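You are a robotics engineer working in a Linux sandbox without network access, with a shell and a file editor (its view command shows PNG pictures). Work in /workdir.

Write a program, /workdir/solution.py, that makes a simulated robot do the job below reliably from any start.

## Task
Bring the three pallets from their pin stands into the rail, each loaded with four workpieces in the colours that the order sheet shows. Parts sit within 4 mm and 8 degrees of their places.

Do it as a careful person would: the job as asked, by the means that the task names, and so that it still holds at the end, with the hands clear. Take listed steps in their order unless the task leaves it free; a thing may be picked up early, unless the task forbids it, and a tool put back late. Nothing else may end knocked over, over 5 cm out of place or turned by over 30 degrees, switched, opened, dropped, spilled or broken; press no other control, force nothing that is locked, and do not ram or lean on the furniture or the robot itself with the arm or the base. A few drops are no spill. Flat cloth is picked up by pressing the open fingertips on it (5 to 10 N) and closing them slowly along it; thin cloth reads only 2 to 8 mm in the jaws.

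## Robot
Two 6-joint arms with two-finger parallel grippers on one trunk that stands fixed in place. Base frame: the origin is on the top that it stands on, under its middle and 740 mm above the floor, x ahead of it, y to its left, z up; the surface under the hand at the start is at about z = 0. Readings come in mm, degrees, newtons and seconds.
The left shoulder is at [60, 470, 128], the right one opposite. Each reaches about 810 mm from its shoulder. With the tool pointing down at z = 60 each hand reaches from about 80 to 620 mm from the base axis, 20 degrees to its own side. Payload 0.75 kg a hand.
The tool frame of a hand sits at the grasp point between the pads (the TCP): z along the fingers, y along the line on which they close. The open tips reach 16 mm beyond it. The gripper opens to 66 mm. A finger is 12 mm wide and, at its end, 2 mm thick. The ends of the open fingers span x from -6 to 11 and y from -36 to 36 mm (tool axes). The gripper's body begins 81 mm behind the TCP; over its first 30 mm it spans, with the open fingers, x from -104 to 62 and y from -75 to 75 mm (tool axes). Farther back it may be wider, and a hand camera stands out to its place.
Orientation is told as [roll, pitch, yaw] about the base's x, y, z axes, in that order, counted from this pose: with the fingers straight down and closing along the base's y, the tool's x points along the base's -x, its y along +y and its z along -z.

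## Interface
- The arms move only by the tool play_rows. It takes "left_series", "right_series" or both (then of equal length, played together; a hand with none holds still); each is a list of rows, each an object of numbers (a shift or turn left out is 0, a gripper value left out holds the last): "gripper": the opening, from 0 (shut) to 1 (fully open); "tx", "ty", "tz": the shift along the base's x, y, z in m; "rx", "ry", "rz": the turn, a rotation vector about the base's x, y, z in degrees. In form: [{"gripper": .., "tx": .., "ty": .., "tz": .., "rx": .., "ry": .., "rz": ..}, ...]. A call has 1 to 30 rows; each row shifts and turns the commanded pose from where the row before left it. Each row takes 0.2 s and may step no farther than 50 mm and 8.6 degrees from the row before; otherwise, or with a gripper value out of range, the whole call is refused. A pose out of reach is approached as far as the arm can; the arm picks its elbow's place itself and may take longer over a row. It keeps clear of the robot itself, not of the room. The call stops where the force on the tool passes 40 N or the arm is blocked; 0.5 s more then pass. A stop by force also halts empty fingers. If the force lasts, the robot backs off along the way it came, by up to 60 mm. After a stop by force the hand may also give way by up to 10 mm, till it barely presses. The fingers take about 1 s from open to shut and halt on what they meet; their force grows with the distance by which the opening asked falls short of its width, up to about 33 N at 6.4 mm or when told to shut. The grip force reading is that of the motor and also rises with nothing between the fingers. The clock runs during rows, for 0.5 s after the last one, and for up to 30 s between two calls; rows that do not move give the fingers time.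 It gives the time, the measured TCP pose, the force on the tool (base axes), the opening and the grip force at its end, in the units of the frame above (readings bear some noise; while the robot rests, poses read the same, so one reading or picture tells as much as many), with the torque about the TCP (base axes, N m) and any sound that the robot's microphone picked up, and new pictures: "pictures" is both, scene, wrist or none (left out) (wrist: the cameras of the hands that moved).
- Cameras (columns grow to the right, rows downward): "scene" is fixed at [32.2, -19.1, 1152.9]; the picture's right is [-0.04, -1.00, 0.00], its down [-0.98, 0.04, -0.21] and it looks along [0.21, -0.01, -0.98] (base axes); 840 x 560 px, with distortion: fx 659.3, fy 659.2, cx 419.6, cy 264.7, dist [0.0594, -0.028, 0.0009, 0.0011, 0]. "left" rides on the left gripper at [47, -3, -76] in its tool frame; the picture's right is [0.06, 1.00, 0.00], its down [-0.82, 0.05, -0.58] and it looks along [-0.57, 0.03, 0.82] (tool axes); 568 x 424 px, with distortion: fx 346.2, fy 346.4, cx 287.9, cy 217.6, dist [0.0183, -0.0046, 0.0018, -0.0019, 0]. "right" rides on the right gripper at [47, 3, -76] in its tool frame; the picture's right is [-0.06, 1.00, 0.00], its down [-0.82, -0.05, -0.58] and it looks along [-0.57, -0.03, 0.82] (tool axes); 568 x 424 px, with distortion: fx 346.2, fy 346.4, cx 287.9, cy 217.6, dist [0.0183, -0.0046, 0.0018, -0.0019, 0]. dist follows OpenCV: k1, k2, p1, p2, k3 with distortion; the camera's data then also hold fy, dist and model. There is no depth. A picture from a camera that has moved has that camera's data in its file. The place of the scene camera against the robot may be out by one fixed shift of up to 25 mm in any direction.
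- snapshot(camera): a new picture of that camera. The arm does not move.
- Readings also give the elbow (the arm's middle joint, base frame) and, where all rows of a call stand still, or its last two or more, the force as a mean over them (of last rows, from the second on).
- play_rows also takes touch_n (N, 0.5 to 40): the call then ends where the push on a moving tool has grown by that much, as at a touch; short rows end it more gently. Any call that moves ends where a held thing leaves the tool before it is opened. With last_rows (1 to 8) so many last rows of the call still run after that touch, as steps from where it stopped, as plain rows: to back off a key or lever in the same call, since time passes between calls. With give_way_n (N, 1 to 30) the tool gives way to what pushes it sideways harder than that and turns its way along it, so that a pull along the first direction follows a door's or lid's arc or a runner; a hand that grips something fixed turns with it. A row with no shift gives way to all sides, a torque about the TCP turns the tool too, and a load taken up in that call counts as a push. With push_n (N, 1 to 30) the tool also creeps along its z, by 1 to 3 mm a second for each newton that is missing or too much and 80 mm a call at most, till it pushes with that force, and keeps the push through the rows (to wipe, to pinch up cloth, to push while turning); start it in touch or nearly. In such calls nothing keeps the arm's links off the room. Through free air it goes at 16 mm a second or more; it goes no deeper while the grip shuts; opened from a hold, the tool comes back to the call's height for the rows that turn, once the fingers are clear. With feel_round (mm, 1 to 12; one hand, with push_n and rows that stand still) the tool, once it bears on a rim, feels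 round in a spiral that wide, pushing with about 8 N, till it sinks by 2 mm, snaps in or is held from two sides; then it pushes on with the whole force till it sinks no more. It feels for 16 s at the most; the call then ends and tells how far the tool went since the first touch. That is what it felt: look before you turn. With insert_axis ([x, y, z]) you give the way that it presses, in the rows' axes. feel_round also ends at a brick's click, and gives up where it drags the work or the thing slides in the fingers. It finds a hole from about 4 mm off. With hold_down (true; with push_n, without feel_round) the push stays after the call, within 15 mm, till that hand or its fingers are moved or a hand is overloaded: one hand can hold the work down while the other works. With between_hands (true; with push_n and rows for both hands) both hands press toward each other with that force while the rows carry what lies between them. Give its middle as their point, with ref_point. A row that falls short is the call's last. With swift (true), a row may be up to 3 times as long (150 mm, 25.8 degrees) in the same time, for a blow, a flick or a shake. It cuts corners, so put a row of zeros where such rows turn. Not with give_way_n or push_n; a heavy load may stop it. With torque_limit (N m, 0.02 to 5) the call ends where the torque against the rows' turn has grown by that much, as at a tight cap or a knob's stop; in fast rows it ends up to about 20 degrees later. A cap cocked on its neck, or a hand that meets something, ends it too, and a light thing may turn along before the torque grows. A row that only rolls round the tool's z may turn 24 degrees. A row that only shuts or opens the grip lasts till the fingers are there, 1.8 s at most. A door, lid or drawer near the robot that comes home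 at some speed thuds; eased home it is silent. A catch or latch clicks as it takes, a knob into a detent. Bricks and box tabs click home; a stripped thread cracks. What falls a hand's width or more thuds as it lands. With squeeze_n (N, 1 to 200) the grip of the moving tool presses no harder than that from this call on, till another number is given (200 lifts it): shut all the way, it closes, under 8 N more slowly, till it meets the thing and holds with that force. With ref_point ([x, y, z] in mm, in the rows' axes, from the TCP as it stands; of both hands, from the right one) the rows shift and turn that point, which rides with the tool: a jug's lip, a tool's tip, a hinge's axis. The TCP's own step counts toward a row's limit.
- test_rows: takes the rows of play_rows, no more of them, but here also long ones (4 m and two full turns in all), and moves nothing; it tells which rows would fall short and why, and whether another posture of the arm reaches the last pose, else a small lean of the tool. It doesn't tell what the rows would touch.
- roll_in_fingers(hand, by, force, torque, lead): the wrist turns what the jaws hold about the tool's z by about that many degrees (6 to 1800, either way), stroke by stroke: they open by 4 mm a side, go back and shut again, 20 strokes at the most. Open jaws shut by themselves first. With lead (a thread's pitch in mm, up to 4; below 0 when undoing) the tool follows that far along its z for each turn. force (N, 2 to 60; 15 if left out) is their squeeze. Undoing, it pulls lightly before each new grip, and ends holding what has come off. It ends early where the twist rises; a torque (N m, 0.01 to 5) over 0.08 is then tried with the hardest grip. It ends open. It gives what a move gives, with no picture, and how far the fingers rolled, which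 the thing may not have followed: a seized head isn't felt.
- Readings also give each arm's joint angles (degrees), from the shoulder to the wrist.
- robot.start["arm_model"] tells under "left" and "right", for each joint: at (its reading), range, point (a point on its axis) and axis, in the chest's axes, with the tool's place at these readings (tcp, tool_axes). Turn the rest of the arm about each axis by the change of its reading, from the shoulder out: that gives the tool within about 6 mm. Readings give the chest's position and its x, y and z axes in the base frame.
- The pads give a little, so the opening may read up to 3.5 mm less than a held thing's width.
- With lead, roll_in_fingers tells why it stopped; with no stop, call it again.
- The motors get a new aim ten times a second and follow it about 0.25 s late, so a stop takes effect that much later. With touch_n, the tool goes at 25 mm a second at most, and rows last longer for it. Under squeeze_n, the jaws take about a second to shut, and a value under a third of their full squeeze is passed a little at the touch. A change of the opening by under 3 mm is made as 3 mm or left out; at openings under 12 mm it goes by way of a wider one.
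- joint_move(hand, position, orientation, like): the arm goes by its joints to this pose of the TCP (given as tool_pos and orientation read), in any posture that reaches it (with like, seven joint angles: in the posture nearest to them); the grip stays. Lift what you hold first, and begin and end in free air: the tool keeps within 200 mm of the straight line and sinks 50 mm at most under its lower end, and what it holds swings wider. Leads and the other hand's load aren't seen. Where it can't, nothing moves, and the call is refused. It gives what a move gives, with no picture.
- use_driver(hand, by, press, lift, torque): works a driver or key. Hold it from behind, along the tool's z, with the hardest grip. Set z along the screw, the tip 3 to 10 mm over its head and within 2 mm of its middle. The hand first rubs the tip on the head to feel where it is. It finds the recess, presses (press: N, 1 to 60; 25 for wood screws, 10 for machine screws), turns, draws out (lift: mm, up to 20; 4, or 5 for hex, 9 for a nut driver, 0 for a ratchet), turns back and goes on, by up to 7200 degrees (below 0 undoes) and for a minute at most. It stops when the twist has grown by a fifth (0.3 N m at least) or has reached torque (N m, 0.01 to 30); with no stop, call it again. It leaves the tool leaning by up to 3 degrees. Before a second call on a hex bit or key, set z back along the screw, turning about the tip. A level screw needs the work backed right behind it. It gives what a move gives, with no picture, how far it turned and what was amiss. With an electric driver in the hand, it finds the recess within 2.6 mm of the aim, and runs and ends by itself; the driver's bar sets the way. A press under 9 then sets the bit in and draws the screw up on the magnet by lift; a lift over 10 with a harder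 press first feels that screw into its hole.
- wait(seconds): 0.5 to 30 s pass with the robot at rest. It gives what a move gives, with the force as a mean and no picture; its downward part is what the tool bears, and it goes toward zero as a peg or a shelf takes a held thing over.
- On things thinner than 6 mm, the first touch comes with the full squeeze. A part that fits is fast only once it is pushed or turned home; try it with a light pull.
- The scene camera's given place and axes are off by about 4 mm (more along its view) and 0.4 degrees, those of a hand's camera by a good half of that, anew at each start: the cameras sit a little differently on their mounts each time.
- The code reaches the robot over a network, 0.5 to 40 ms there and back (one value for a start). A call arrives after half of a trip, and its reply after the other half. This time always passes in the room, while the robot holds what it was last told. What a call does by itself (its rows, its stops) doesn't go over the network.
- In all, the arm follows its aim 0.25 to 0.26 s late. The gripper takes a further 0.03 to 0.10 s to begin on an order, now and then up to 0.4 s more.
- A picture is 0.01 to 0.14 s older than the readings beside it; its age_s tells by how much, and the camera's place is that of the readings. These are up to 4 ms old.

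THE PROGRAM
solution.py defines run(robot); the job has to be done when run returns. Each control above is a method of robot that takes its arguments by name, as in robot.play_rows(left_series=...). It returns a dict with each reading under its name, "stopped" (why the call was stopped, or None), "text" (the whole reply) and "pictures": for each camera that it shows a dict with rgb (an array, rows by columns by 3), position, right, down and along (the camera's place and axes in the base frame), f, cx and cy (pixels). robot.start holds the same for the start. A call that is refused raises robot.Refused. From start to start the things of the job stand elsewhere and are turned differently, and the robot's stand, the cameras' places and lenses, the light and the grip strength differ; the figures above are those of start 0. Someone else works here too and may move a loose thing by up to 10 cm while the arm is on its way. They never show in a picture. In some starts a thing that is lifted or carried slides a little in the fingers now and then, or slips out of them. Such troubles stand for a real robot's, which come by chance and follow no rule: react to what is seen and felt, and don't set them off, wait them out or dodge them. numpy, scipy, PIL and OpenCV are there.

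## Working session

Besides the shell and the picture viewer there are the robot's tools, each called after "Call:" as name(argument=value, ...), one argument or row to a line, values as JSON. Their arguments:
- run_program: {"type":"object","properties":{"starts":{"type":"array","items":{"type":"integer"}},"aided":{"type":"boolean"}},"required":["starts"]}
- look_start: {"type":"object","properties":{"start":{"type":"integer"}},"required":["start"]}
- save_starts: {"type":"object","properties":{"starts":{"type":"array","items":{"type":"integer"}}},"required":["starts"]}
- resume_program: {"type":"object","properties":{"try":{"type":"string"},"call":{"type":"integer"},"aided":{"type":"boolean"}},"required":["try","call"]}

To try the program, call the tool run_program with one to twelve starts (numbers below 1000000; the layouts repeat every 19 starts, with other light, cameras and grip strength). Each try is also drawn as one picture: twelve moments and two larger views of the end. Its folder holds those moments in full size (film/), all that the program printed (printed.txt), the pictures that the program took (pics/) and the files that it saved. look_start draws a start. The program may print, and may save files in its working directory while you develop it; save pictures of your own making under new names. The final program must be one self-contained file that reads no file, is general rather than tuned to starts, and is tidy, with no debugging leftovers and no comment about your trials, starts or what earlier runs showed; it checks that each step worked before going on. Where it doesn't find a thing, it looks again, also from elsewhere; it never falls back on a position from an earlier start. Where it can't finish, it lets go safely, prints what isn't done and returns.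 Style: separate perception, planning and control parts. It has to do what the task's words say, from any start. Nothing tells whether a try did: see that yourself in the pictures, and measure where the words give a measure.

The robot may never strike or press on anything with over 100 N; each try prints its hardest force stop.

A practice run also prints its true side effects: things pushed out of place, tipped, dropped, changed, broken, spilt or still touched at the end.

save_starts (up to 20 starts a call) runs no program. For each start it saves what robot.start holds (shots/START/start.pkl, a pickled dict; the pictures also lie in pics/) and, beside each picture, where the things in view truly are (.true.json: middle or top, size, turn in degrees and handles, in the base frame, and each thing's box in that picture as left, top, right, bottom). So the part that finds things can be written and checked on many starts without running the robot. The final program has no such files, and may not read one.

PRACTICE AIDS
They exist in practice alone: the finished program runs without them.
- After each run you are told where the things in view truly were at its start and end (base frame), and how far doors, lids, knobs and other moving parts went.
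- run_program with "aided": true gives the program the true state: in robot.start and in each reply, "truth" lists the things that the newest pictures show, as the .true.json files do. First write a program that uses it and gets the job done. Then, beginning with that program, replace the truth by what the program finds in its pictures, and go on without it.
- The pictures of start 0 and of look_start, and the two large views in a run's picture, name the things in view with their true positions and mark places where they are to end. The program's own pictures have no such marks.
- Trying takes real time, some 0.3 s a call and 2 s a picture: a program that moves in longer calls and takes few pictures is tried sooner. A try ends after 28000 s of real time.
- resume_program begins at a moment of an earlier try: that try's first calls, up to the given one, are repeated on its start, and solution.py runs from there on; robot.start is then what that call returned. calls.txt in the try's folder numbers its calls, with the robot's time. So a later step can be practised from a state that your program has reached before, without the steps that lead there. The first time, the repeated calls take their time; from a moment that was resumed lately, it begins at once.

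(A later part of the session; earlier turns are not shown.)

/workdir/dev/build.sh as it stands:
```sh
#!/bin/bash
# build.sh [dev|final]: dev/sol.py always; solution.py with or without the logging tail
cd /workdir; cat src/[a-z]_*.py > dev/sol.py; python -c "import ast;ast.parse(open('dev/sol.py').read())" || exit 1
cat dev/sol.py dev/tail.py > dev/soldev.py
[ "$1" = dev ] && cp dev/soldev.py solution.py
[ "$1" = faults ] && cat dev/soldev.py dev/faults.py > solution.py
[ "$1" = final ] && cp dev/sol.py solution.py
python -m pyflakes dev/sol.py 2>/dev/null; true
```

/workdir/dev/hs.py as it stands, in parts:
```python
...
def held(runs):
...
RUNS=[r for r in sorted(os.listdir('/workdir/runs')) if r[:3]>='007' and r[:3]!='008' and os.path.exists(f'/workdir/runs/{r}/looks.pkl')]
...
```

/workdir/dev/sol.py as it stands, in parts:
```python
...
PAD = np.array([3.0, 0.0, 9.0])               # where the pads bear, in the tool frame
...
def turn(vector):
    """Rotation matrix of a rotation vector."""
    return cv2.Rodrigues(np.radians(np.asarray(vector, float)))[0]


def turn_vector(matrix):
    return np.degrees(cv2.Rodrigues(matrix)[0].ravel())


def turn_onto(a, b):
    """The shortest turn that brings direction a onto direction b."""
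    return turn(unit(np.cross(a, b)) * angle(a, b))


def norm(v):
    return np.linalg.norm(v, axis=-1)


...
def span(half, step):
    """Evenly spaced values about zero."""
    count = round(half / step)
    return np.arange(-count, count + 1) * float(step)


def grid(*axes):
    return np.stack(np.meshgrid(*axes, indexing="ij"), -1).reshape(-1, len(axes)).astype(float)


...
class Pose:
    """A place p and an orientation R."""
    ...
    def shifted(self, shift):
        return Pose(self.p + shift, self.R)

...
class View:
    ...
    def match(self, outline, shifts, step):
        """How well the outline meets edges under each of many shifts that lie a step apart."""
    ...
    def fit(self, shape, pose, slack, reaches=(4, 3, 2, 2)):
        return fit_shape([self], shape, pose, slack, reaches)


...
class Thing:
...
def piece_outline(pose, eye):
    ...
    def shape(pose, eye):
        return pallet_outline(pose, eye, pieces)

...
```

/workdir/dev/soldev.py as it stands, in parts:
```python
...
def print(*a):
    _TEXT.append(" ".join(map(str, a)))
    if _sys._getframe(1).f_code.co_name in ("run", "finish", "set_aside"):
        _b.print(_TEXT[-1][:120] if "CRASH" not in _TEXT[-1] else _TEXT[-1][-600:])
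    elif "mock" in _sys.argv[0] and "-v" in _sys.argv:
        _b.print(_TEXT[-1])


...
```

```bash
cd /workdir; cat src/p_job.py
```

```text
# =============================================================================
# The job
# =============================================================================

class Job:
    MOST_PASSES = 30

    def __init__(self, robot):
        self.robot = robot
        self.arms = [Arm(robot, hand) for hand in ("left", "right")]
        self.busy = None            # the arm that is out over the bench
        self.load = None            # what it holds, and that thing's pose in the tool frame
        self.bench = self.scene = self.slot_phase = None
        self.sightings = {}         # bay: the arm that measured it, and the pose that it found
        self.sweeps_left = 2        # searches of the whole bench that may still come to nothing

    def run(self):
        for _ in range(self.MOST_PASSES):
            try:
                if self.work() or not self.sweeps_left:
                    break
            except (Trouble, self.robot.Refused) as trouble:
                print("Taking a fresh look:", trouble)
        self.finish()

    def work(self):
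        """One pass over what is left of the job; tells whether all is done."""
        if self.load:
            self.set_aside(self.busy)
        self.survey()
        self.read_sheet()
        self.find_what_lacks()
        while move := self.bench.next_move(self.busy):
            self.bring(*move)
        if self.bench.open_places():
            return False
        for bay, (arm, _) in self.sightings.items():
            self.bring(arm, self.bench.done[Place(bay)], Place(bay))
        self.survey()
        return not self.bench.open_places()

    def finish(self):
        try:
            if self.load:
                self.drop_gently(self.busy)
            self.use(None)
        except (Trouble, self.robot.Refused) as trouble:
            print("Could not draw back:", trouble)
        if self.bench is None:
            print("Not done: the rail and the order sheet were not found, so nothing was moved.")
        elif self.bench.open_places():
            for place in self.bench.open_places():
                print(f"Not done: {self.bench.wanted[place]} in {place}.")
        else:
            print("All three pallets are in the rail, loaded as the sheet shows.")

    # --- Taking stock

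    def survey(self):
        self.use(None)
        if self.bench is None:
            for arm in self.arms:
                arm.move(arm.pose.raised(max(arm.pose.p[2], 200)), self.rest_pose(arm), opening=FULL_OPENING)
        view = View(self.robot.snapshot(camera="scene")["pictures"]["scene"])
        if self.bench is None:
            self.lay_out(view)
        self.bench.refresh(view.at(self.scene))

    def lay_out(self, view):
        """Find what stays put: the bench's slots, the rail and the order sheet."""
        aligned = align_scene(view)
        if aligned is None:
            raise Trouble("the bench is not in sight")
        self.scene, self.slot_phase = aligned
        view = view.at(self.scene)
        rail, sheet = find_rail(view, self.slot_phase), find_sheet(view)
        if rail is None or sheet is None:
            raise Trouble("the rail or the order sheet is not in sight")
        self.bench = Bench(rail, sheet, self.arms)
        self.note_order(view, sheet)

    def note_order(self, view, sheet):
        self.bench.wanted.update({Place(*pocket): colour for pocket, colour in read_order(view, sheet).items()})

    def read_sheet(self):
        """Read with a hand's camera what the scene camera could not make out."""
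        for bay in BAYS:
            for aside in (0, 40, -40):
                if any(Place(bay, corner) not in self.bench.wanted for corner in CORNERS):
                    diagram = self.bench.sheet @ disc_middle(bay, (0, 0))
                    arm = self.use(self.bench.nearest_arm(diagram))
                    self.travel(arm, arm.within_reach(
                        downward(diagram + [-150, aside, 130]) @ Pose([0, 0, 0], turn(-Y * 35))))
                    view = arm.look()
                    fit = view.fit(sheet_outline, self.bench.sheet, [8, 8, 4, 1, 3, 3], (16, 8, 4, 2))
                    if fit.support > 0.5:
                        self.note_order(view, fit.pose)
        if len(self.bench.wanted) < len(BAYS) * (1 + len(CORNERS)):
            raise Trouble("the order sheet cannot be read")

    def find_what_lacks(self):
        """Look from close by for what the scene camera does not show; all over, once nothing else is left to do."""
        widely = self.bench.next_move(self.busy) is None and bool(self.bench.open_places())
        for kind in self.bench.lacking():
            if thing := self.search(kind, self.bench.search_spots(kind, widely)):
                self.bench.note_found(thing)
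        if widely and self.bench.next_move(self.busy) is None:
            self.bench.phantoms.clear()
            self.sweeps_left -= 1

    def search(self, kind, spots):
        """A thing of this kind that is not known yet, from pictures of one spot after another; or None."""
        for spot in spots:
            arm, views = self.bench.nearest_arm(spot), []
            for pose in plan_looks(arm, spot, self.bench.solids()):
                self.travel(self.use(arm), pose)
                views.append(arm.look())
            if len(views) > 1 and (thing := find_stray(views, kind, spot, self.bench.things)):
                return thing
        return None

    def take_bearings(self, arm):
        """Teach an arm where it is: the slots tell all but which slot is which, and a bay tells that."""
        bays = sorted((bay_pose(self.bench.rail, bay).p for bay in BAYS), key=lambda p: apart(p, arm.shoulder))
        outward = Y * np.sign(arm.shoulder[1])
        arm.calibration.mount = measure_mount(View(self.robot.start["pictures"][arm.hand]), arm.hand,
                                              self.robot.start[arm.hand + "_finger_gap"]) or arm.calibration.mount
        for bay, back, aside in ((bays[0], 55, 0), (bays[0], 80, 20), (bays[1], 45, 20), (bays[0], 30, -30)):
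            self.travel(arm, arm.within_reach(downward(bay + [-back, 0, 185] + outward * aside)))
            view = arm.look()
            slots = fit_slots(view, self.slot_phase, arm.calibration.camera_doubt(arm.q))
            seen = find_bay(view.at(view.pose.moved(slots[0])), bay, 58) if slots else None
            if seen is not None:
                step = slots[0] + np.r_[round((bay - seen)[0] / SLOT_PITCH) * SLOT_PITCH, (bay - seen)[1], np.zeros(4)]
                if arm.calibration.learn(arm.q, step, slots[1] + np.diag([0, 1 / 3 ** 2, 0, 0, 0, 0])):
                    break
        else:
            raise Trouble(f"the {arm.hand} hand's camera does not find the rail")
        arm.slot_phase = self.slot_phase
        for aside, yaw in ((60, 45), (140, -45)):
            self.travel(arm, downward(bays[0] + [-30, 0, 160] + outward * aside, yaw))
            arm.look()

    def sight_bay(self, arm, bay):
        """Measure a bay along the rail with the arm that is to put a pallet into it."""
        middle = bay_pose(self.bench.rail, bay)
        for back, height in ((45, 150), (60, 175), (35, 165)):
            self.travel(arm, arm.within_reach(downward(middle.p + [-back, 0, height])))
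            view = arm.look()
            seen = find_bay(view, middle.p, 12)
            if seen is not None:
                arm.calibration.learn(arm.q, np.r_[0, (middle.p - seen)[1], np.zeros(4)], np.diag([0, 4, 0, 0, 0, 0]))
                middle.p[1] = (arm.calibration.camera(arm.q) @ (view.pose.inverse() @ seen))[1]
                break
        self.sightings[bay] = arm, middle

    # --- Getting about

    @staticmethod
    def rest_pose(arm):
        return downward([300, 560 * np.sign(arm.shoulder[1]), 230])

    def use(self, arm):
        """Make this the arm that works, with the other one out of the way and out of the picture."""
        if self.busy not in (None, arm):
            self.travel(self.busy, self.rest_pose(self.busy))
        self.busy = arm
        if arm and arm.slot_phase is None:
            self.take_bearings(arm)
        return arm

    def travel(self, arm, goal):
        """Straight up out of whatever the hand is in, across, and down to a goal; an empty hand opens."""
        if self.load:
            points = np.concatenate([gripper_points(arm.gap), load_points(*self.load)])
            solids = self.bench.solids([self.load[0], *self.bench.pieces_on(self.load[0])])
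        else:
            points, solids = gripper_points(FULL_OPENING), self.bench.solids()
        up, *onward = route(arm, goal, points, solids)
        if up.p[2] > arm.pose.p[2] + 1:
            arm.move(up, stride=STEADY)
            if arm.pose.p[2] < up.p[2] - 4:
                arm.move(up, stride=STEADY)
        arm.move(*onward, opening=None if self.load else FULL_OPENING)

    # --- Moving one thing

    def bring(self, arm, thing, place):
        """Get a thing into a place, or out of the way, and see from close by that it is there."""
        self.use(arm)
        self.bench.setbacks[place] += 1
        if place and thing.is_pallet and self.sightings.get(place.bay, [None])[0] is not arm:
            self.sight_bay(arm, place.bay)
        yaw = place.yaw if place else 0.0
        for attempt in range(4):
            self.examine(arm, thing, yaw)
            miss = self.miss(thing, place)
            if miss < (1.8 if attempt < 2 and place not in self.bench.done else 2.6):
                self.bench.done[place] = thing
                del self.bench.setbacks[place]
                return
            self.bench.done.pop(place, None)
            self.pick(arm, thing, yaw)
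            if place is None or angle(self.load[1].axis, -Z) > 30:
                self.set_aside(arm)
                return
            if np.isfinite(miss):
                self.centre(arm, place)
            else:
                self.put(arm, place)
        if thing.is_pallet:
            del self.sightings[place.bay]
        raise Trouble(f"the {thing} does not go into {place}")

    def target_of(self, place):
        return self.bench.pose_of(place) if place.corner else self.sightings[place.bay][1]

    def miss(self, thing, place):
        """How far a thing that is down in its place is from the middle of it; infinite if it is not down."""
        if place is None:
            return np.inf
        offset = self.target_of(place).step_to(thing.pose)
        if norm(offset[:2]) > (7 if thing.is_pallet else 4) or abs(offset[2]) > 4.5 or thing.pose.tilt > 3:
            return np.inf
        if thing.is_pallet:
            return norm(offset[:2]) + abs(np.radians(offset[5])) * POCKET_OFFSET * 2 ** 0.5
        return 0.0

    def examine(self, arm, thing, yaw):
        """Bring a thing's pose up to date with the hand's camera."""
        grasp = self.grasp_for(arm, thing, yaw)
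        for shift in ([0, 0, 0], [15, 8, -25]):
            self.travel(arm, arm.within_reach(grasp @ Pose(np.add(handling(thing).viewpoint, shift))))
            view = arm.look()
            if thing.is_pallet:
                pose = locate_pallet(view, thing.pose, [piece.pose for piece in self.bench.pieces_on(thing)])
            else:
                pose = locate_piece(view, thing.pose, self.bench.is_sunk(thing))
                if pose and pose.tilt < 5 and colour_of(view, pose) != thing.kind:
                    pose = None
            if pose:
                thing.pose = pose
                self.bench.phantoms = [phantom for phantom in self.bench.phantoms if not phantom.among([thing])]
                return
        self.bench.doubt(thing)
        raise Trouble(f"the {thing} is not where it was")

    def grasp_for(self, arm, thing, yaw):
        return plan_grasp(arm, thing, thing.pose.yaw if thing.is_pallet else yaw, self.bench.solids([thing]))

    def pick(self, arm, thing, yaw):
        rule, grasp = handling(thing), self.grasp_for(arm, thing, yaw)
        above = grasp.shifted(-grasp.axis * rule.approach)
        arm.move(above.shifted(-grasp.axis * 12), stride=STEADY, opening=rule.opening)
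        arm.move(above, stride=GENTLE)
        arm.settle(above, 1.2)
        if arm.creep(grasp, grasp.axis) > 4:
            arm.move(above, stride=STEADY, free=False)
            raise Trouble(f"the fingers do not get down round the {thing}")
        arm.set_opening(0)
        if abs(arm.gap - rule.width) > 2.5:
            arm.set_opening(rule.opening)
            raise Trouble(f"the fingers missed the {thing}")
        grip = arm.pose.inverse() @ thing.pose
        if grip.axis[2] > 0:
            grip = grip @ Pose([0, 0, 0], turn(X * 180))
        self.load = thing, grip.shifted(-Y * (grip @ (Z * rule.held_at))[1])

    def put(self, arm, place):
        """Carry the load to a place, measure both from above, and lower it in; if it sticks, try just beside."""
        thing, target = self.load[0], self.target_of(place)
        for aside in (0 * X, 0 * X, 2 * X, -2 * X, 2 * Y, -2 * Y):
            view = self.hover(arm, target, place.yaw)
            if place.corner:
                target = self.measure_pocket(view, place)
            if self.lower(arm, target.shifted(aside), place.yaw, handling(thing).mouth):
                return
        raise Trouble(f"the {thing} sticks on the way into {place}")

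    def set_aside(self, arm):
        """Stand the load on the bare bench, unless it has left the fingers already."""
        if not self.still_held(arm):
            return
        target = self.bench.free_spot(self.load[0])
        self.travel(arm, arm.within_reach(Pose([*target.p[:2], max(arm.pose.p[2], 130)], arm.pose.R)))
        try:
            self.hover(arm, target, 0.0)
            if self.lower(arm, target, 0.0, 6):
                return
        except Trouble as trouble:
            print("Putting it down by feel:", trouble)
        self.drop_gently(arm)

    def still_held(self, arm):
        """Whether the load is in the fingers; a lost one is noted as last seen under the hand."""
        thing, grip = self.load
        if arm.gap < handling(thing).width / 2:
            thing.pose, self.load = Pose(arm.pose @ grip.p).raised(-handling(thing).bottom), None
        return self.load is not None

    def hover(self, arm, target, yaw):
        """Hold the load over a target and see how it sits in the fingers; gives the picture."""
        thing, grip = self.load
        tool = lifted(self.release_for(arm, target, yaw), load_points(thing, grip))
        self.travel(arm, arm.within_reach(tool @ Pose(-X * (0 if thing.is_pallet else 15))))
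        return self.measure_load(arm)

    def measure_load(self, arm):
        thing, grip = self.load
        view = arm.look()
        fit = held_thing(view.at(arm.pose.inverse() @ view.pose), handling(thing).shape, grip)
        if arm.gap < handling(thing).width / 2 or fit.support < 0.45:
            raise Trouble(f"the {thing} is not seen in the fingers")
        self.load = thing, fit.pose
        return view

    def measure_pocket(self, view, place):
        pallet = self.bench.done[Place(place.bay)]
        thing, grip = self.load
        pieces = [piece.pose for piece in self.bench.pieces_on(pallet) if piece is not thing] + [self.busy.pose @ grip]
        fit = settle_pallet(view, upright(pallet.pose.raised(RAIL_FLOOR).p, pallet.pose.yaw), 6, span(3, 3),
                            [3, 3, 1, 0.3, 0.3, 2], pieces)
        if fit.support < 0.5:
            raise Trouble(f"{place} is not found, or not empty")
        pallet.pose = fit.pose
        return Pose(seat(fit.pose, place.corner).p)

    def release_for(self, arm, target, yaw):
        thing, grip = self.load
        return plan_release(arm, thing, grip, target, yaw, self.bench.solids([thing, *self.bench.pieces_on(thing)]))

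    def lower(self, arm, target, yaw, mouth):
        """Ease the load down to a target and let go; tells whether it got there unhindered."""
        tool = self.release_for(arm, target, yaw)
        arm.move(tool.raised(arm.pose.p[2]), tool.shifted(Z * (mouth + 16)), stride=STEADY)
        for height in (9, 3):
            arm.move(tool.shifted(Z * (mouth + height)), stride=GENTLE)
        arm.settle(tool.shifted(Z * (mouth + 2.5)), 0.7)
        for height in np.linspace(mouth, 0.5, round(mouth / 5.5) + 1)[1:]:
            if arm.creep(tool.shifted(Z * height), -Z) > 3.2:
                return False
        if self.load[0].is_pallet:
            self.measure_load(arm)
            if (arm.pose @ self.load[1]).tilt > 4:
                return False
        self.release(arm, target)
        return True

    def centre(self, arm, place):
        """Ease a pallet that is down in its bay into the middle of it."""
        target = self.target_of(place)
        tool = self.release_for(arm, target, 0.0).raised(arm.pose.p[2])
        arm.move(tool.shifted(Z * 3), stride=GENTLE)
        arm.settle(tool.shifted(Z * 2.5), 0.7)
        arm.move(tool, stride=GENTLE, free=False)
        self.release(arm, target)

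    def release(self, arm, target):
        thing = self.load[0]
        arm.set_opening(handling(thing).release)
        thing.pose, self.load = target, None

    def drop_gently(self, arm):
        """Lower the load onto whatever is under it and let go."""
        if not self.still_held(arm):
            return
        thing, grip = self.load
        while (arm.pose @ load_points(thing, grip))[:, 2].min() > 0:
            if arm.creep(arm.pose.shifted(-Z * 5), -Z) > 3:
                break
        self.release(arm, Pose(arm.pose @ grip.p))


def run(robot):
    Job(robot).run()
```

```bash
cd /workdir; cat dev/hs.py dev/ed.py dev/tail.py dev/faults.py dev/lv.py dev/ev.sh
```

```text
"""dataset of held pieces: (run,i,view in the tool frame, expected, logged result, true tilt against the tool)"""
from lv import *
import re,os
def held(runs):
  for run in runs:
    log,L,M=looks(run); f=f'/workdir/runs/{run}/dev.txt'
    if not os.path.exists(f): f=f'/workdir/runs/{run}/printed.txt'
    last=None
    for l in open(f):
        m=re.match(r'\[(\d+) t\d+\]\s+miss \S+ (\w+) \[(.*)\]',l)
        if m: last=(m[2],np.array(m[3].split(),float))
        m=re.match(r'\[(\d+) t\d+\]\s+held_thing \w+ \[(.*)\] yaw (\S+) tilt (\S+) sup (\S+)',l)
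        if not m or last[0]=='pallet': continue
        i=int(m[1]); v=getview(log,L[i]); tool=Pose(*L[i]['tool']); vv=v.at(tool.inverse()@v.pose)
        T=[t for t in log[i][2].get('truth',[]) if 'workpiece' in t['name'] and t['centre'][2]>60]
        yield dict(run=run,i=i,view=vv,kind=last[0],p=np.array(m[2].split(),float),swing=180-float(m[4]),sup=float(m[5]),tool_tilt=180-tool.tilt,true=T[0]['tilt'] if T else None)
RUNS=[r for r in sorted(os.listdir('/workdir/runs')) if r[:3]>='007' and r[:3]!='008' and os.path.exists(f'/workdir/runs/{r}/looks.pkl')]
if __name__=='__main__':
    n=0; ims=[]
    for d in held(RUNS):
        n+=1
        if d['swing']>5:
            print(d['run'],d['i'],d['kind'],d['p'],'swing %.0f sup %.2f tool %.0f true'%(d['swing'],d['sup'],d['tool_tilt']),d['true'])
            if len(ims)<24 and d['tool_tilt']<4:
                vv=d['view']; im=bgr(vv,1,.7)
                f=max((vv.fit(piece_outline,Pose(d['p'],turn(Y*(180+s*d['swing']))),[.1]*6,(2,)) for s in(1,-1)),key=lambda f:f.support)
                draw(im,vv,piece_outline(f.pose,vv.pose.p).points); im=crop(im,vv,[3,0,10],1,120); text(im,f"{d['run'][2]}{d['run'][9:]}:{d['i']} {d['swing']:.0f}",s=.5); ims.append(im)
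    print(n); sheet(ims,6)
def sub(path, old, new, count=1):
    path='/workdir/'+path; s=open(path).read(); assert s.count(old)>=1,(path,old[:70]); open(path,'w').write(s.replace(old,new,count))
def between(path, start, end, new):
    path='/workdir/'+path; s=open(path).read(); i=s.index(start); j=s.index(end,i) if end else len(s); open(path,'w').write(s[:i]+new+s[j:])
A,B,C,D,E_,G,H,M,P=('src/'+n+'.py' for n in 'a_geometry b_view c_bench d_things e_survey g_model h_arm m_plan p_job'.split())


# ------------------------------ development logging (not part of the solution)
import pickle as _pickle, sys as _sys, time as _time, traceback as _tb
np.set_printoptions(precision=1, suppress=True, linewidth=200, floatmode="fixed", sign=" ")
LOG, LOOKS, MOVES = [], [], []
import builtins as _b
_TEXT = []


def print(*a):
    _TEXT.append(" ".join(map(str, a)))
    if _sys._getframe(1).f_code.co_name in ("run", "finish", "set_aside"):
        _b.print(_TEXT[-1][:120] if "CRASH" not in _TEXT[-1] else _TEXT[-1][-600:])
    elif "mock" in _sys.argv[0] and "-v" in _sys.argv:
        _b.print(_TEXT[-1])


class _Robot:
    def __init__(self, robot):
        self._r, self.start, self.Refused = robot, robot.start, robot.Refused
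        LOG.append(("start", {}, robot.start))

    def __getattr__(self, name):
        def call(**k):
            o = getattr(self._r, name)(**k)
            LOG.append((name, k, o))
            snd = [l for l in o["text"].split("\n") if "sound" in l or "heard" in l]
            snd += [l for l in o["text"].split("\n") if "out of reach" in l or "left the" in l or "slid" in l]
            if o.get("stopped") or snd:
                print(f"[{len(LOG) - 1}] STOP", o.get("stopped"), snd)
            return o
        return call


def _wrap(owner, name, after):
    get = owner.__getitem__ if isinstance(owner, dict) else lambda n: getattr(owner, n)
    old = get(name)

    def new(*a, **k):
        t = _time.process_time()
        r = old(*a, **k)
        after(r, _sys._getframe(1).f_code.co_name, _time.process_time() - t, *a, **k)
        return r
    owner.__setitem__(name, new) if isinstance(owner, dict) else setattr(owner, name, new)


def _n():
    return f"[{len(LOG) - 1} t{next(o['t'] for _, _, o in LOG[::-1] if 't' in o):.0f}]"


def _move(r, who, dt, arm, *goals, **k):
    MOVES.append(dict(i=len(LOG) - 1, who=who, hand=arm.hand, left=r, q=arm.q, command=arm.command, way=arm.way,
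                      state=arm.friction.state.copy(), goal=goals[-1].p, free=k.get("free", True)))
    print(_n(), "   mv", who, arm.hand[0], goals[-1].p, "left", r, "rot %.1f" % norm(arm.pose.step_to(goals[-1])[3:]),
          "gap", arm.gap, "" if k.get("free", True) else f"F {LOG[-1][2][arm.hand + '_wrist_force']}")


def _look(r, who, dt, arm):
    LOOKS.append(dict(i=len(LOG) - 1, who=who, hand=arm.hand, q=arm.q, gap=arm.gap, cam=(r.pose.p, r.pose.R),
                      tool=(arm.pose.p, arm.pose.R), mount=(arm.calibration.mount.p, arm.calibration.mount.R)))
    print(_n(), "  look", who, arm.hand, "cpu %.1f" % dt)


def _fit(name):
    def show(r, who, dt, *a, **k):
        print(_n(), "  ", name, who, r.pose.p, "yaw %.1f tilt %.1f sup %.2f seen %.2f" % (r.pose.yaw, r.pose.tilt, r.support, r.seen),
              "cpu %.1f" % dt) if who not in ("level_pallets", "<lambda>", "<listcomp>", "standing_pieces") else None
    return show


def _refresh(r, who, dt, bench, view):
    LOOKS.append(dict(i=len(LOG) - 1, who="survey", hand="scene", cam=(view.pose.p, view.pose.R)))
    print(_n(), "SURVEY cpu %.1f rail" % dt, bench.rail, "sheet", bench.sheet.p, "order",
          "".join(bench.wanted.get(Place(b, c), "?")[0] for b in BAYS for c in CORNERS), "done", len(bench.done))
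    for t in bench.loose():
        print("      loose", t.kind, t.pose.p, "yaw %.0f tilt %.0f" % (t.pose.yaw, t.pose.tilt),
              "" if t.kind == "pallet" else "shade %.2f" % shade_of(view, t.pose))


_wrap(Arm, "move", _move)
_wrap(Arm, "look", _look)
_wrap(Arm, "set_opening", lambda r, who, dt, arm, o: print(_n(), "   grip", o, arm.gap))
_wrap(Calibration, "learn", lambda r, who, dt, c, q, step, info: print(_n(), "   cal", who, r, step[:3], np.round(step[3:] * 10), "/10"))
_wrap(Bench, "refresh", _refresh)
_wrap(Bench, "next_move", lambda r, who, dt, *a: r and print(_n(), "MOVE", r[0].hand, r[1].kind, r[1].pose.p, "->", r[2]))
_wrap(Job, "miss", lambda r, who, dt, job, thing, place: print(_n(), "  miss %.2f" % r, thing.kind, thing.pose.p))
_wrap(View, "fit", lambda r, who, dt, *a, **k: _fit("fit")(r, who, dt) if who == "locate_piece" else None)
_wrap(globals(), "find_bay", lambda r, who, dt, v, near, reach: print(_n(), "   bay", r, "expected", near))
_wrap(globals(), "find_stray", lambda r, who, dt, v, kind, near, known: print(_n(), "  STRAY", kind, near, len(v), "cpu %.1f" % dt, r and f"{r.pose.p} tilt {r.pose.tilt:.0f}"))
_wrap(globals(), "distinct", lambda r, who, dt, *a: who == "find_stray" and print("      cands", *[f"{f.pose.p.round()} t{f.pose.tilt:.0f} s{f.support:.2f};" for f in r[:4]]))
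_wrap(globals(), "colour_of", lambda r, who, dt, v, pose: who == "examine" and print(_n(), "   colour", r, "%.2f" % shade_of(v, pose)))
_wrap(Job, "lower", lambda r, who, dt, *a: r or print(_n(), "BLOCKED"))
_wrap(Arm, "keeps_off_itself", lambda r, who, dt, arm, pose: r or print(_n(), "   self-near", pose.p, "yaw %.0f tilt %.0f" % (pose.yaw, pose.tilt)))
for _name in ("held_thing", "settle_pallet"):
    _wrap(globals(), _name, _fit(_name))
_run = run


def run(robot):
    t = _time.time()
    try:
        _run(_Robot(robot))
    except Exception:
        print("CRASH", _tb.format_exc())
    finally:
        print("real", round(_time.time() - t), "cpu", round(_time.process_time()), "calls", len(LOG), "looks", len(LOOKS))
        if getattr(robot, "offline", False) is not True:
            open("dev.txt", "w").write("\n".join(_TEXT) + "\n")
            _pickle.dump(LOG, open("log.pkl", "wb"))
            _pickle.dump((LOOKS, MOVES), open("looks.pkl", "wb"))


# ------------------------------ development only: drop things on purpose, to practise finding them again
_hover, _FAULT = Job.hover, dict(n=Counter(), rng=None)


def _faulty_hover(job, arm, target, yaw):
    if _sys._getframe(1).f_code.co_name != "put":
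        return _hover(job, arm, target, yaw)
    thing, grip = job.load
    rng = _FAULT["rng"] = _FAULT["rng"] or np.random.default_rng(int(job.robot.start["pictures"]["scene"]["rgb"].sum()))
    _FAULT["n"][thing.is_pallet] += 1
    how = ({1: "near", 3: "way"} if thing.is_pallet else {2: "near", 4: "way", 6: "lean", 9: "near", 12: "way"}).get(_FAULT["n"][thing.is_pallet])
    if how is None:
        return _hover(job, arm, target, yaw)
    tool = lifted(job.release_for(arm, target, yaw), load_points(thing, grip))
    if how == "near":
        tool = tool.shifted(turn(Z * rng.uniform(0, 360)) @ X * rng.uniform(7, 22) - Z * rng.uniform(0, 25) * (not thing.is_pallet))
    else:
        here = lifted(arm.pose, load_points(thing, grip))
        tool = here.moved(here.step_to(tool) * rng.uniform(0.15, 0.85))
    if how == "lean":
        tool = (Pose(job.bench.free_spot(thing).p, tool.R).raised(95) @ Pose([0, 0, 0], turn(-Y * 62)))
    job.travel(arm, arm.within_reach(tool))
    print(_n(), "FAULT", how, thing, arm.pose @ grip.p)
    arm.set_opening(handling(thing).opening)
    arm.set_opening(0)
    LOG.append(("note", {}, job.robot._r.snapshot(camera="scene")))
    for _t in LOG[-1][2].get("truth", []):
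        if _t.get("tilt") or apart(np.array(_t["centre"]), arm.pose.p) < 45:
            print("      true", _t["name"], _t["centre"], "yaw", _t.get("yaw"), "tilt", _t.get("tilt"))
    raise Trouble("dropped on purpose")


Job.hover = _faulty_hover
from common import *
def looks(run):
    log=load(run); L,M=pickle.load(open(f'/workdir/runs/{run}/looks.pkl','rb'))
    return log,{l['i']:l for l in L},M
def getview(log,l):
    v=View(log[l['i']][2]['pictures'][l['hand']])
    if l['hand']!='scene': mask_fingers(v,Pose(*l['mount']),l['gap'])
    return v.at(Pose(*l['cam']))
def crop(im,v,p,k,half):
    u=((v.project(np.array(p,float))+.5)*k).astype(int)
    im=cv2.copyMakeBorder(im,half,half,half,half,cv2.BORDER_CONSTANT)
    u=np.clip(u,0,[im.shape[1]-2*half,im.shape[0]-2*half])
    return im[u[1]:u[1]+2*half,u[0]:u[0]+2*half].copy()
#!/bin/bash
# ev.sh RUN [from] [to]: the events of a run
grep -E "FAULT|true |STRAY|cands|Taking|Putting|BLOCKED|STOP|self-near|Not done|CRASH|MOVE.*None" /workdir/runs/$1/dev.txt | sed 's/  */ /g; s/Taking a fresh look/T/; s/workpiece//' | cut -c1-${4:-170} | uniq | sed -n "${2:-1},${3:-999}p"
```

```bash
cd /workdir; dev/build.sh dev; cd dev; cat common.py; time python hs.py
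```

```text
import sys,pickle,json,glob,time; sys.path.insert(0,'/workdir/dev')
from sol import *
np.set_printoptions(precision=2,suppress=True,linewidth=220,floatmode='fixed',sign=' ')
def shot(i): return pickle.load(open(f'/workdir/shots/{i}/start.pkl','rb'))
def truth(i,cam='scene'): return json.load(open(glob.glob(f'/workdir/shots/{i}/pics/*{cam}*.true.json')[0]))['things']
def load(run): return pickle.load(open(f'/workdir/runs/{run}/log.pkl','rb'))
def bgr(v,k=1,gamma=1,mask=False):
    im=(255*(np.clip(v.rgb,0,255)/255)**gamma).astype(np.uint8)[...,::-1].copy()
    if mask: im[v.clear==0]=im[v.clear==0]//2+np.array([40,0,40],np.uint8)
    return cv2.resize(im,None,fx=k,fy=k,interpolation=cv2.INTER_CUBIC if k>=1 else cv2.INTER_AREA)
def draw(im,v,pts,k=1,col=(0,255,255),r=1):
    for u in v.project(pts):
        if abs(u).max()<3000: cv2.circle(im,tuple((((u+.5)*k-.5)*8).round().astype(int)),int(r*8),col,-1,cv2.LINE_AA,3)
def text(im,t,xy=None,col=(0,255,255),s=.6): cv2.putText(im,t,xy or (5,im.shape[0]-8),0,s,col,2 if s>.5 else 1)
def sheet(ims,cols,out='/workdir/tmp/a.png'):
    ims=list(ims)
    while len(ims)%cols: ims.append(ims[0]*0)
    cv2.imwrite(out,np.vstack([np.hstack(ims[k:k+cols]) for k in range(0,len(ims),cols)]))
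def top(v,c,half,z,res,gamma=.7):
    P=grid(c[0]-span(half,res),c[1]-span(half,res),[z]); n=len(span(half,res))
    return (255*(np.clip(v.colours(P.reshape(n,n,3)),0,255)/255)**gamma).astype(np.uint8)[...,::-1].copy()
009_start13 336 black [ 2.10 -0.10 15.30] swing 6 sup 0.87 tool 4 true None
009_start2 272 red [  1.50   0.00  16.10] swing 8 sup 0.97 tool 9 true None
009_start8 378 silver [  0.20   0.30  18.50] swing 16 sup 0.77 tool 16 true None
010_start0 172 black [-7.60  0.00 10.50] swing 20 sup 0.38 tool 0 true 56
010_start0 175 black [-2.50 -0.50 13.20] swing 60 sup 0.63 tool 0 true 55
010_start0 388 silver [-3.20 -0.20 22.50] swing 16 sup 0.85 tool 1 true 173
010_start0 429 black [-3.30  0.10 20.50] swing 20 sup 0.83 tool 0 true 0
010_start0 440 black [-2.20  0.50 21.10] swing 24 sup 0.77 tool 20 true 21
010_start0 470 black [  4.00   0.30  15.70] swing 19 sup 0.91 tool 15 true 5
010_start13 324 black [  2.10   0.20  16.70] swing 9 sup 0.93 tool 1 true 9
010_start13 335 black [  2.10   0.30  16.60] swing 11 sup 0.86 tool 9 true 2
010_start13 467 black [-1.80  0.00  7.20] swing 21 sup 0.81 tool 2 true 1
010_start13 476 black [  4.30   0.30  10.00] swing 29 sup 0.76 tool 21 true 26
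010_start13 479 black [ 1.90 -0.10 15.60] swing 7 sup 0.91 tool 29 true 35
010_start4 232 black [  3.00   0.40  16.20] swing 8 sup 0.91 tool 7 true 180
010_start4 576 silver [  1.00   0.20  11.70] swing 21 sup 0.78 tool 1 true 1
010_start4 607 silver [ 0.60 -0.20 18.10] swing 17 sup 0.86 tool 3 true 15
010_start4 617 silver [-0.80  0.30 19.40] swing 17 sup 0.86 tool 17 true 6
010_start4 630 silver [-1.60  0.50 20.10] swing 18 sup 0.93 tool 18 true 7
010_start4 642 silver [-1.30  0.30 20.30] swing 18 sup 0.87 tool 18 true 7
010_start4 752 silver [-1.40  0.90 17.20] swing 19 sup 0.71 tool 1 true 1
181
real	0m2.853s
user	0m2.754s
sys	0m0.608s
```

View /workdir/tmp/a.png

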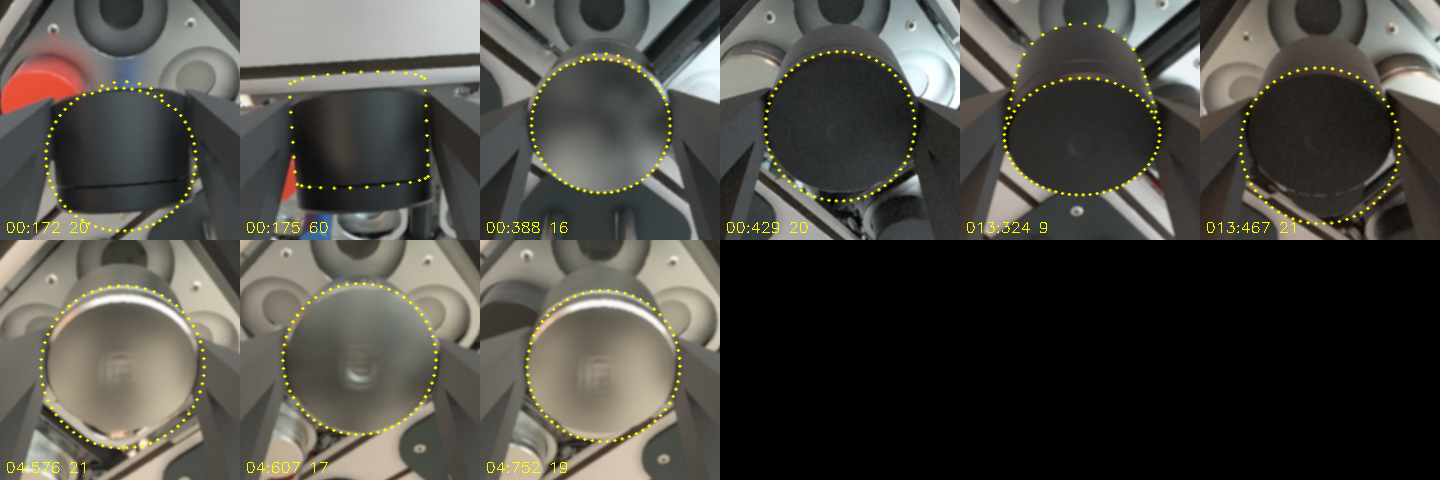

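```bash
cd /workdir/dev; cat > t40.py <<'EOF'
from hs import *
D=list(held(RUNS))
P=np.array([d['p'] for d in D]); S=np.array([d['swing'] for d in D]); U=np.array([d['sup'] for d in D])
ok=S<5
print(np.percentile(P[ok],[0,2,10,50,90,98,100],axis=0)); print(np.percentile(S[ok],[50,90,98,100]), np.percentile(U[ok],[0,2,10,50,90]))
for d in D:
    if d['swing']<5 and (d['p'][2]>19.3 or d['p'][2]<14.5 or abs(d['p'][0]-3)>2): print(d['run'],d['i'],d['kind'],d['p'],'%.1f %.2f'%(d['swing'],d['sup']),d['true'])
EOF
python t40.py; grep -h "slid" ../runs/*/dev.txt | head; sed -n 1,143p ../src/c_bench.py | grep -n "^def \|^class "
```

```text
[[-0.40 -0.40 13.50]
 [ 0.92 -0.40 14.32]
 [ 1.40 -0.10 15.28]
 [ 2.50  0.20 16.90]
 [ 3.82  0.40 18.50]
 [ 4.38  0.58 20.15]
 [ 5.50  0.80 22.10]]
[ 1.20  1.80  2.60  3.60] [ 0.61  0.69  0.76  0.85  0.93]
007_start14 237 red [  0.80   0.50  19.10] 0.4 0.88 None
007_start14 276 black [-0.40  0.40 21.80] 0.4 0.80 None
007_start14 341 red [  1.40   0.40  19.40] 0.2 0.86 None
007_start6 199 black [  1.00   0.20  22.10] 0.2 0.77 None
007_start6 372 black [ 1.50 -0.00 19.40] 2.6 0.71 None
009_start13 99 red [  2.80   0.10  13.50] 0.3 0.76 None
009_start13 377 silver [ 5.50 -0.00 15.20] 1.5 0.78 None
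009_start13 449 red [  3.80   0.00  19.90] 1.2 0.90 None
009_start17 184 silver [ 3.30 -0.40 13.90] 1.4 0.81 None
009_start2 319 black [  3.60   0.10  20.40] 1.0 0.86 None
009_start7 185 black [ 4.00 -0.10 14.30] 1.0 0.82 None
010_start13 224 black [  0.20   0.50  17.00] 1.3 0.85 1
010_start13 408 red [ 0.90 -0.10 18.50] 1.4 0.93 2
010_start13 447 silver [ 1.70 -0.20 14.40] 1.3 0.91 1
010_start4 444 red [ 2.80 -0.00 20.20] 2.3 0.90 1
010_start4 742 silver [  3.00   0.80  14.20] 1.1 0.61 0
5:def camera_mount(hand):
12:def finger_corners(side, gap):
20:def measure_mount(view, hand, gap):
37:def mask_fingers(view, mount, gap):
49:def slot_rays(view):
75:def fit_slots(view, phase, doubt):
110:def divider_scores(view, xs, ys, dividers):
124:def find_rail(view, phase):
133:def find_bay(view, near, reach):
```

```bash
cd /workdir/dev; cat > t41.py <<'EOF'
from hs import *
D=list(held(RUNS))
nominal=Pose([3,0,17],turn(X*180))
def hyps(view,expected,shape=piece_outline):
    shifts = grid(span(12, 1), [0], 5 + span(12, 1))
    tries=[]
    for swing in span(60, 4):
        pose = Pose(PAD, turn(Y * swing)) @ expected.shifted(-PAD)
        outline = shape(pose, view.pose.p)
        scores = view.match(outline[outline.sense == 0][::3], shifts, 0.7) - 0.004 * norm(shifts)
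        tries.append((scores.max(),swing, pose.shifted(shifts[scores.argmax()])))
    st=[expected]+[p for s,w,p in tries if w==0]
    A=[view.fit(shape, start, [3, 1, 3, 1, 3, 3], (5, 3, 2, 1.5, 1.5)) for start in st]
    B=[view.fit(shape, p, [3, 1, 3, 1, 3, 3], (5, 3, 2, 1.5, 1.5)) for s,w,p in sorted(tries,key=lambda t:-t[0])[:8]]
    return A,B
def sw(f): return turn_vector(turn_onto(-Z,f.pose.axis))[1]
def n(view,f): return f.seen*len(piece_outline(f.pose,view.pose.p))
if __name__=='__main__':
  for d in D:
    v=d['view']; A,B=hyps(v,nominal)
    a=max(A,key=lambda f:f.support); 
    B=[f for f in B if abs(sw(f)-sw(a))>7]
    b=max(B,key=lambda f:f.support) if B else None
    if d['swing']>5 or a.support<0.7 or (b and b.support>a.support-0.05):
        print(d['run'][2:],d['i'],d['kind'],'log %.0f'%d['swing'],'true',d['true'],'tool %.0f'%d['tool_tilt'],'| A',a.pose.p.round(1),'%.0f s%.2f n%.0f'%(sw(a),a.support,n(v,a)),'| B',b and '%s %.0f s%.2f n%.0f'%(b.pose.p.round(1),sw(b),b.support,n(v,b)))
EOF
python t41.py | sed 's/  */ /g'
```

```text
7_start0 101 red log 0 true None tool 1 | A [ 1.70 -0.30 17.00] -2 s0.75 n57 | B [-4.60 -0.10 9.80] -32 s0.76 n38
7_start0 182 black log 0 true None tool 0 | A [ 2.30 0.20 15.10] -1 s0.86 n56 | B [-5.70 -0.40 11.20] -36 s0.82 n38
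7_start0 203 silver log 0 true None tool 1 | A [ 3.00 -0.10 18.50] 2 s0.77 n61 | B [-2.40 0.20 22.40] -23 s0.74 n42
7_start0 243 red log 0 true None tool 3 | A [ 1.20 0.40 18.80] 1 s0.83 n58 | B [-8.10 1.00 16.70] -37 s0.79 n42
7_start0 250 red log 1 true None tool 1 | A [ 1.60 0.10 17.80] 2 s0.82 n57 | B [-4.90 0.60 15.40] -20 s0.78 n41
7_start0 308 silver log 0 true None tool 1 | A [ 2.20 0.20 16.70] 1 s0.78 n58 | B [-4.80 0.40 18.80] -37 s0.81 n42
7_start14 237 red log 0 true None tool 3 | A [ 1.50 0.20 15.20] 1 s0.79 n56 | B [-11.00 0.70 20.80] -44 s0.78 n63
7_start14 367 silver log 0 true None tool 1 | A [ 2.70 0.20 17.70] 2 s0.78 n60 | B [-6.80 0.60 15.70] -37 s0.86 n42
7_start6 119 black log 0 true None tool 2 | A [ 2.10 -0.00 16.60] 1 s0.62 n58 | B [-6.70 0.10 18.20] -38 s0.60 n42
7_start6 180 black log 0 true None tool 1 | A [ 2.10 0.20 15.10] -1 s0.81 n57 | B [-8.30 0.50 17.30] -43 s0.79 n47
7_start6 199 black log 0 true None tool 1 | A [ 1.50 0.30 21.70] -1 s0.82 n62 | B [-4.90 0.00 11.50] -40 s0.80 n40
7_start6 239 silver log 0 true None tool 2 | A [ 2.00 -0.20 15.00] 1 s0.70 n56 | B [-4.30 -0.00 19.20] -28 s0.70 n43
7_start6 333 silver log 0 true None tool 2 | A [ 3.60 -0.10 18.10] 2 s0.74 n62 | B [ 0.10 0.00 11.30] -20 s0.80 n40
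9_start13 130 silver log 1 true None tool 1 | A [ 1.40 0.50 16.80] 1 s0.74 n57 | B [-6.00 0.30 22.30] -28 s0.73 n44
9_start13 217 silver log 1 true None tool 1 | A [ 1.70 0.50 15.60] 1 s0.77 n57 | B [-2.10 0.40 11.20] -19 s0.74 n39
9_start13 265 black log 1 true None tool 1 | A [ 2.60 -0.30 14.40] 1 s0.71 n56 | B [-5.60 -0.30 14.10] -23 s0.68 n41
9_start13 333 black log 5 true None tool 1 | A [ 2.60 0.10 13.20] 5 s0.69 n55 | B [ 4.30 0.20 11.40] -2 s0.64 n56
9_start13 336 black log 6 true None tool 4 | A [ 3.80 0.10 13.70] -2 s0.80 n56 | B [ 2.10 -0.00 15.20] 6 s0.84 n56
9_start13 355 black log 1 true None tool 1 | A [ 2.50 -0.00 16.90] -2 s0.72 n60 | B [-4.60 0.00 17.00] -24 s0.73 n41
9_start13 377 silver log 2 true None tool 1 | A [ 5.60 0.00 15.10] 2 s0.72 n58 | B [-2.20 -0.20 22.60] -15 s0.71 n49
9_start17 286 black log 2 true None tool 2 | A [ 3.60 0.30 17.10] -2 s0.79 n62 | B [-6.20 0.30 20.00] -40 s0.77 n46
9_start2 191 silver log 2 true None tool 0 | A [ 1.40 0.30 15.20] 1 s0.75 n56 | B [-5.50 0.10 16.90] -36 s0.73 n41
9_start2 230 red log 2 true None tool 1 | A [ 1.20 0.20 17.10] -1 s0.78 n58 | B [-6.00 0.20 21.50] -19 s0.79 n44
9_start2 250 black log 2 true None tool 1 | A [ 1.90 0.00 16.90] 2 s0.70 n56 | B [-10.80 -0.70 20.40] -45 s0.58 n64
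9_start2 272 red log 8 true None tool 9 | A [ 1.20 -0.10 16.50] -6 s0.85 n60 | B [-7.60 -0.20 19.50] -39 s0.74 n44
9_start2 319 black log 1 true None tool 1 | A [ 3.70 0.10 20.20] -1 s0.82 n62 | B [-1.10 0.20 5.90] -35 s0.79 n38
9_start4 101 red log 2 true None tool 1 | A [ 3.90 -0.40 14.00] -1 s0.72 n58 | B [-6.60 0.40 18.30] -43 s0.68 n48
9_start4 184 black log 2 true None tool 1 | A [ 4.20 0.20 15.50] -1 s0.76 n58 | B [ 0.50 0.20 17.70] -17 s0.71 n42
9_start4 306 silver log 2 true None tool 1 | A [ 3.80 0.20 17.10] 2 s0.78 n59 | B [ 0.80 1.10 10.10] -15 s0.82 n45
9_start7 113 black log 2 true None tool 2 | A [ 2.60 -0.00 16.50] 1 s0.76 n58 | B [-4.40 0.10 16.80] -42 s0.71 n43
9_start7 123 black log 1 true None tool 2 | A [ 2.70 -0.20 16.10] 1 s0.68 n56 | B [-1.60 -0.20 20.20] -13 s0.62 n57
9_start7 185 black log 1 true None tool 1 | A [ 3.70 0.00 14.70] 0 s0.72 n57 | B [-5.50 -0.10 12.70] -36 s0.82 n39
9_start8 214 silver log 2 true None tool 2 | A [ 2.50 0.20 16.80] 2 s0.81 n58 | B [-1.70 -0.20 17.70] -20 s0.78 n41
9_start8 302 black log 1 true None tool 1 | A [ 3.60 0.40 16.50] -2 s0.80 n59 | B [-6.60 0.50 19.00] -42 s0.75 n48
9_start8 378 silver log 16 true None tool 16 | A [ 3.80 -0.80 14.90] -6 s0.66 n61 | B [-3.50 0.30 19.40] -32 s0.86 n43
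0_start0 172 black log 20 true 56 tool 0 | A [-0.90 1.00 8.70] -2 s0.34 n53 | B [18.30 -0.00 27.40] 61 s0.43 n72
0_start0 175 black log 60 true 55 tool 0 | A [ 0.40 -0.20 7.60] -1 s0.38 n50 | B [-2.20 -0.50 13.20] 60 s0.67 n27
0_start0 209 silver log 1 true 1 tool 1 | A [ 3.10 0.20 16.50] -1 s0.83 n60 | B [-4.70 0.20 19.20] -37 s0.79 n42
0_start0 388 silver log 16 true 173 tool 1 | A [ 1.00 -0.20 18.50] -6 s0.85 n61 | B [-4.40 -0.40 23.10] -19 s0.90 n45
0_start0 429 black log 20 true 0 tool 0 | A [ 3.30 0.30 18.00] -1 s0.82 n61 | B [-0.10 0.30 12.40] -16 s0.87 n39
0_start0 440 black log 24 true 21 tool 20 | A [ 4.30 0.10 16.80] 1 s0.79 n62 | B [-1.10 0.50 21.80] -13 s0.73 n50
0_start0 470 black log 19 true 5 tool 15 | A [ 5.60 0.20 15.10] 5 s0.68 n59 | B [ 4.00 0.30 15.70] 19 s0.88 n56
0_start0 489 silver log 0 true 179 tool 1 | A [ 1.20 0.30 17.00] -0 s0.75 n59 | B [-3.40 0.50 8.20] -32 s0.84 n38
0_start13 274 silver log 1 true 2 tool 2 | A [ 1.10 0.00 16.30] 1 s0.79 n56 | B [-4.00 0.40 7.50] -31 s0.79 n39
0_start13 324 black log 9 true 9 tool 1 | A [ 3.40 0.10 15.60] 1 s0.83 n60 | B [ 2.10 0.30 16.70] 9 s0.95 n58
0_start13 335 black log 11 true 2 tool 9 | A [ 3.40 0.20 15.70] 3 s0.73 n59 | B [ 2.20 0.30 16.60] 11 s0.86 n58
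0_start13 361 red log 1 true 1 tool 1 | A [ 3.10 -0.00 18.00] 2 s0.68 n59 | B [-3.70 -0.40 14.10] -23 s0.65 n40
0_start13 467 black log 21 true 1 tool 2 | A [ 2.10 0.10 15.90] -1 s0.62 n56 | B [-1.40 -0.00 7.00] -21 s0.76 n37
0_start13 476 black log 29 true 26 tool 21 | A [ 3.70 -0.10 13.90] -1 s0.80 n55 | B [ 2.10 -0.20 15.20] 7 s0.85 n55
0_start13 479 black log 7 true 35 tool 29 | A [ 2.60 -0.10 15.00] 3 s0.86 n56 | B [ 5.00 0.30 10.30] -24 s0.64 n42
0_start13 499 black log 2 true 0 tool 1 | A [ 2.70 0.00 16.40] -1 s0.80 n59 | B [-2.00 0.10 12.60] -20 s0.79 n39
0_start4 125 silver log 2 true 2 tool 2 | A [ 2.20 0.30 16.90] -2 s0.75 n60 | B [-4.00 0.40 23.00] -16 s0.76 n52
0_start4 232 black log 8 true 180 tool 7 | A [ 3.00 0.40 16.10] 8 s0.91 n56 | B [ 3.10 -0.10 14.30] -24 s0.71 n42
0_start4 421 black log 2 true 1 tool 0 | A [ 3.70 -0.00 18.10] 2 s0.67 n60 | B [-3.70 0.30 14.60] -24 s0.62 n39
0_start4 576 silver log 21 true 1 tool 1 | A [ 3.50 0.10 15.30] 1 s0.68 n57 | B [-1.40 1.20 14.60] -17 s0.77 n47
0_start4 586 silver log 2 true 22 tool 21 | A [ 3.00 0.30 18.00] 2 s0.81 n59 | B [ 3.70 -0.20 11.60] -36 s0.84 n44
0_start4 597 silver log 4 true 0 tool 2 | A [ 3.20 0.30 17.40] 3 s0.74 n58 | B [-3.80 0.10 16.50] -39 s0.76 n41
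0_start4 607 silver log 17 true 15 tool 3 | A [ 1.90 -0.10 17.90] -9 s0.75 n61 | B [-3.00 -0.10 16.80] -39 s0.84 n43
0_start4 617 silver log 17 true 6 tool 17 | A [-0.10 0.70 19.30] -13 s0.80 n61 | B [-4.70 0.60 19.00] -37 s0.86 n44
0_start4 630 silver log 18 true 7 tool 18 | A [ 1.90 0.10 17.40] -8 s0.66 n62 | B [-4.80 0.70 19.20] -38 s0.95 n44
0_start4 642 silver log 18 true 7 tool 18 | A [ 1.80 -0.10 17.80] -9 s0.79 n62 | B [-1.70 0.20 20.50] -18 s0.84 n43
0_start4 662 black log 1 true 1 tool 0 | A [ 4.80 0.20 18.00] -1 s0.77 n62 | B [-1.30 -0.00 10.70] -32 s0.82 n39
0_start4 672 black log 2 true 1 tool 1 | A [ 5.00 0.10 17.00] -2 s0.76 n62 | B [-1.70 -0.00 8.20] -44 s0.84 n44
0_start4 698 silver log 2 true 1 tool 1 | A [ 3.70 0.10 15.10] 2 s0.86 n59 | B [-1.60 0.00 18.80] -24 s0.83 n42
0_start4 721 silver log 1 true 0 tool 0 | A [ 1.70 0.60 17.50] 1 s0.62 n58 | B [-4.90 0.40 21.00] -20 s0.75 n44
0_start4 732 silver log 2 true 0 tool 1 | A [ 2.50 0.20 15.70] 2 s0.63 n57 | B [-5.20 0.10 19.40] -36 s0.79 n42
0_start4 742 silver log 1 true 0 tool 2 | A [ 2.90 0.70 14.20] 1 s0.62 n56 | B [-5.20 -0.10 19.30] -36 s0.79 n42
0_start4 752 silver log 19 true 1 tool 1 | A [ 2.10 0.20 17.50] 2 s0.72 n57 | B [-5.30 -0.10 18.10] -40 s0.79 n42
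```

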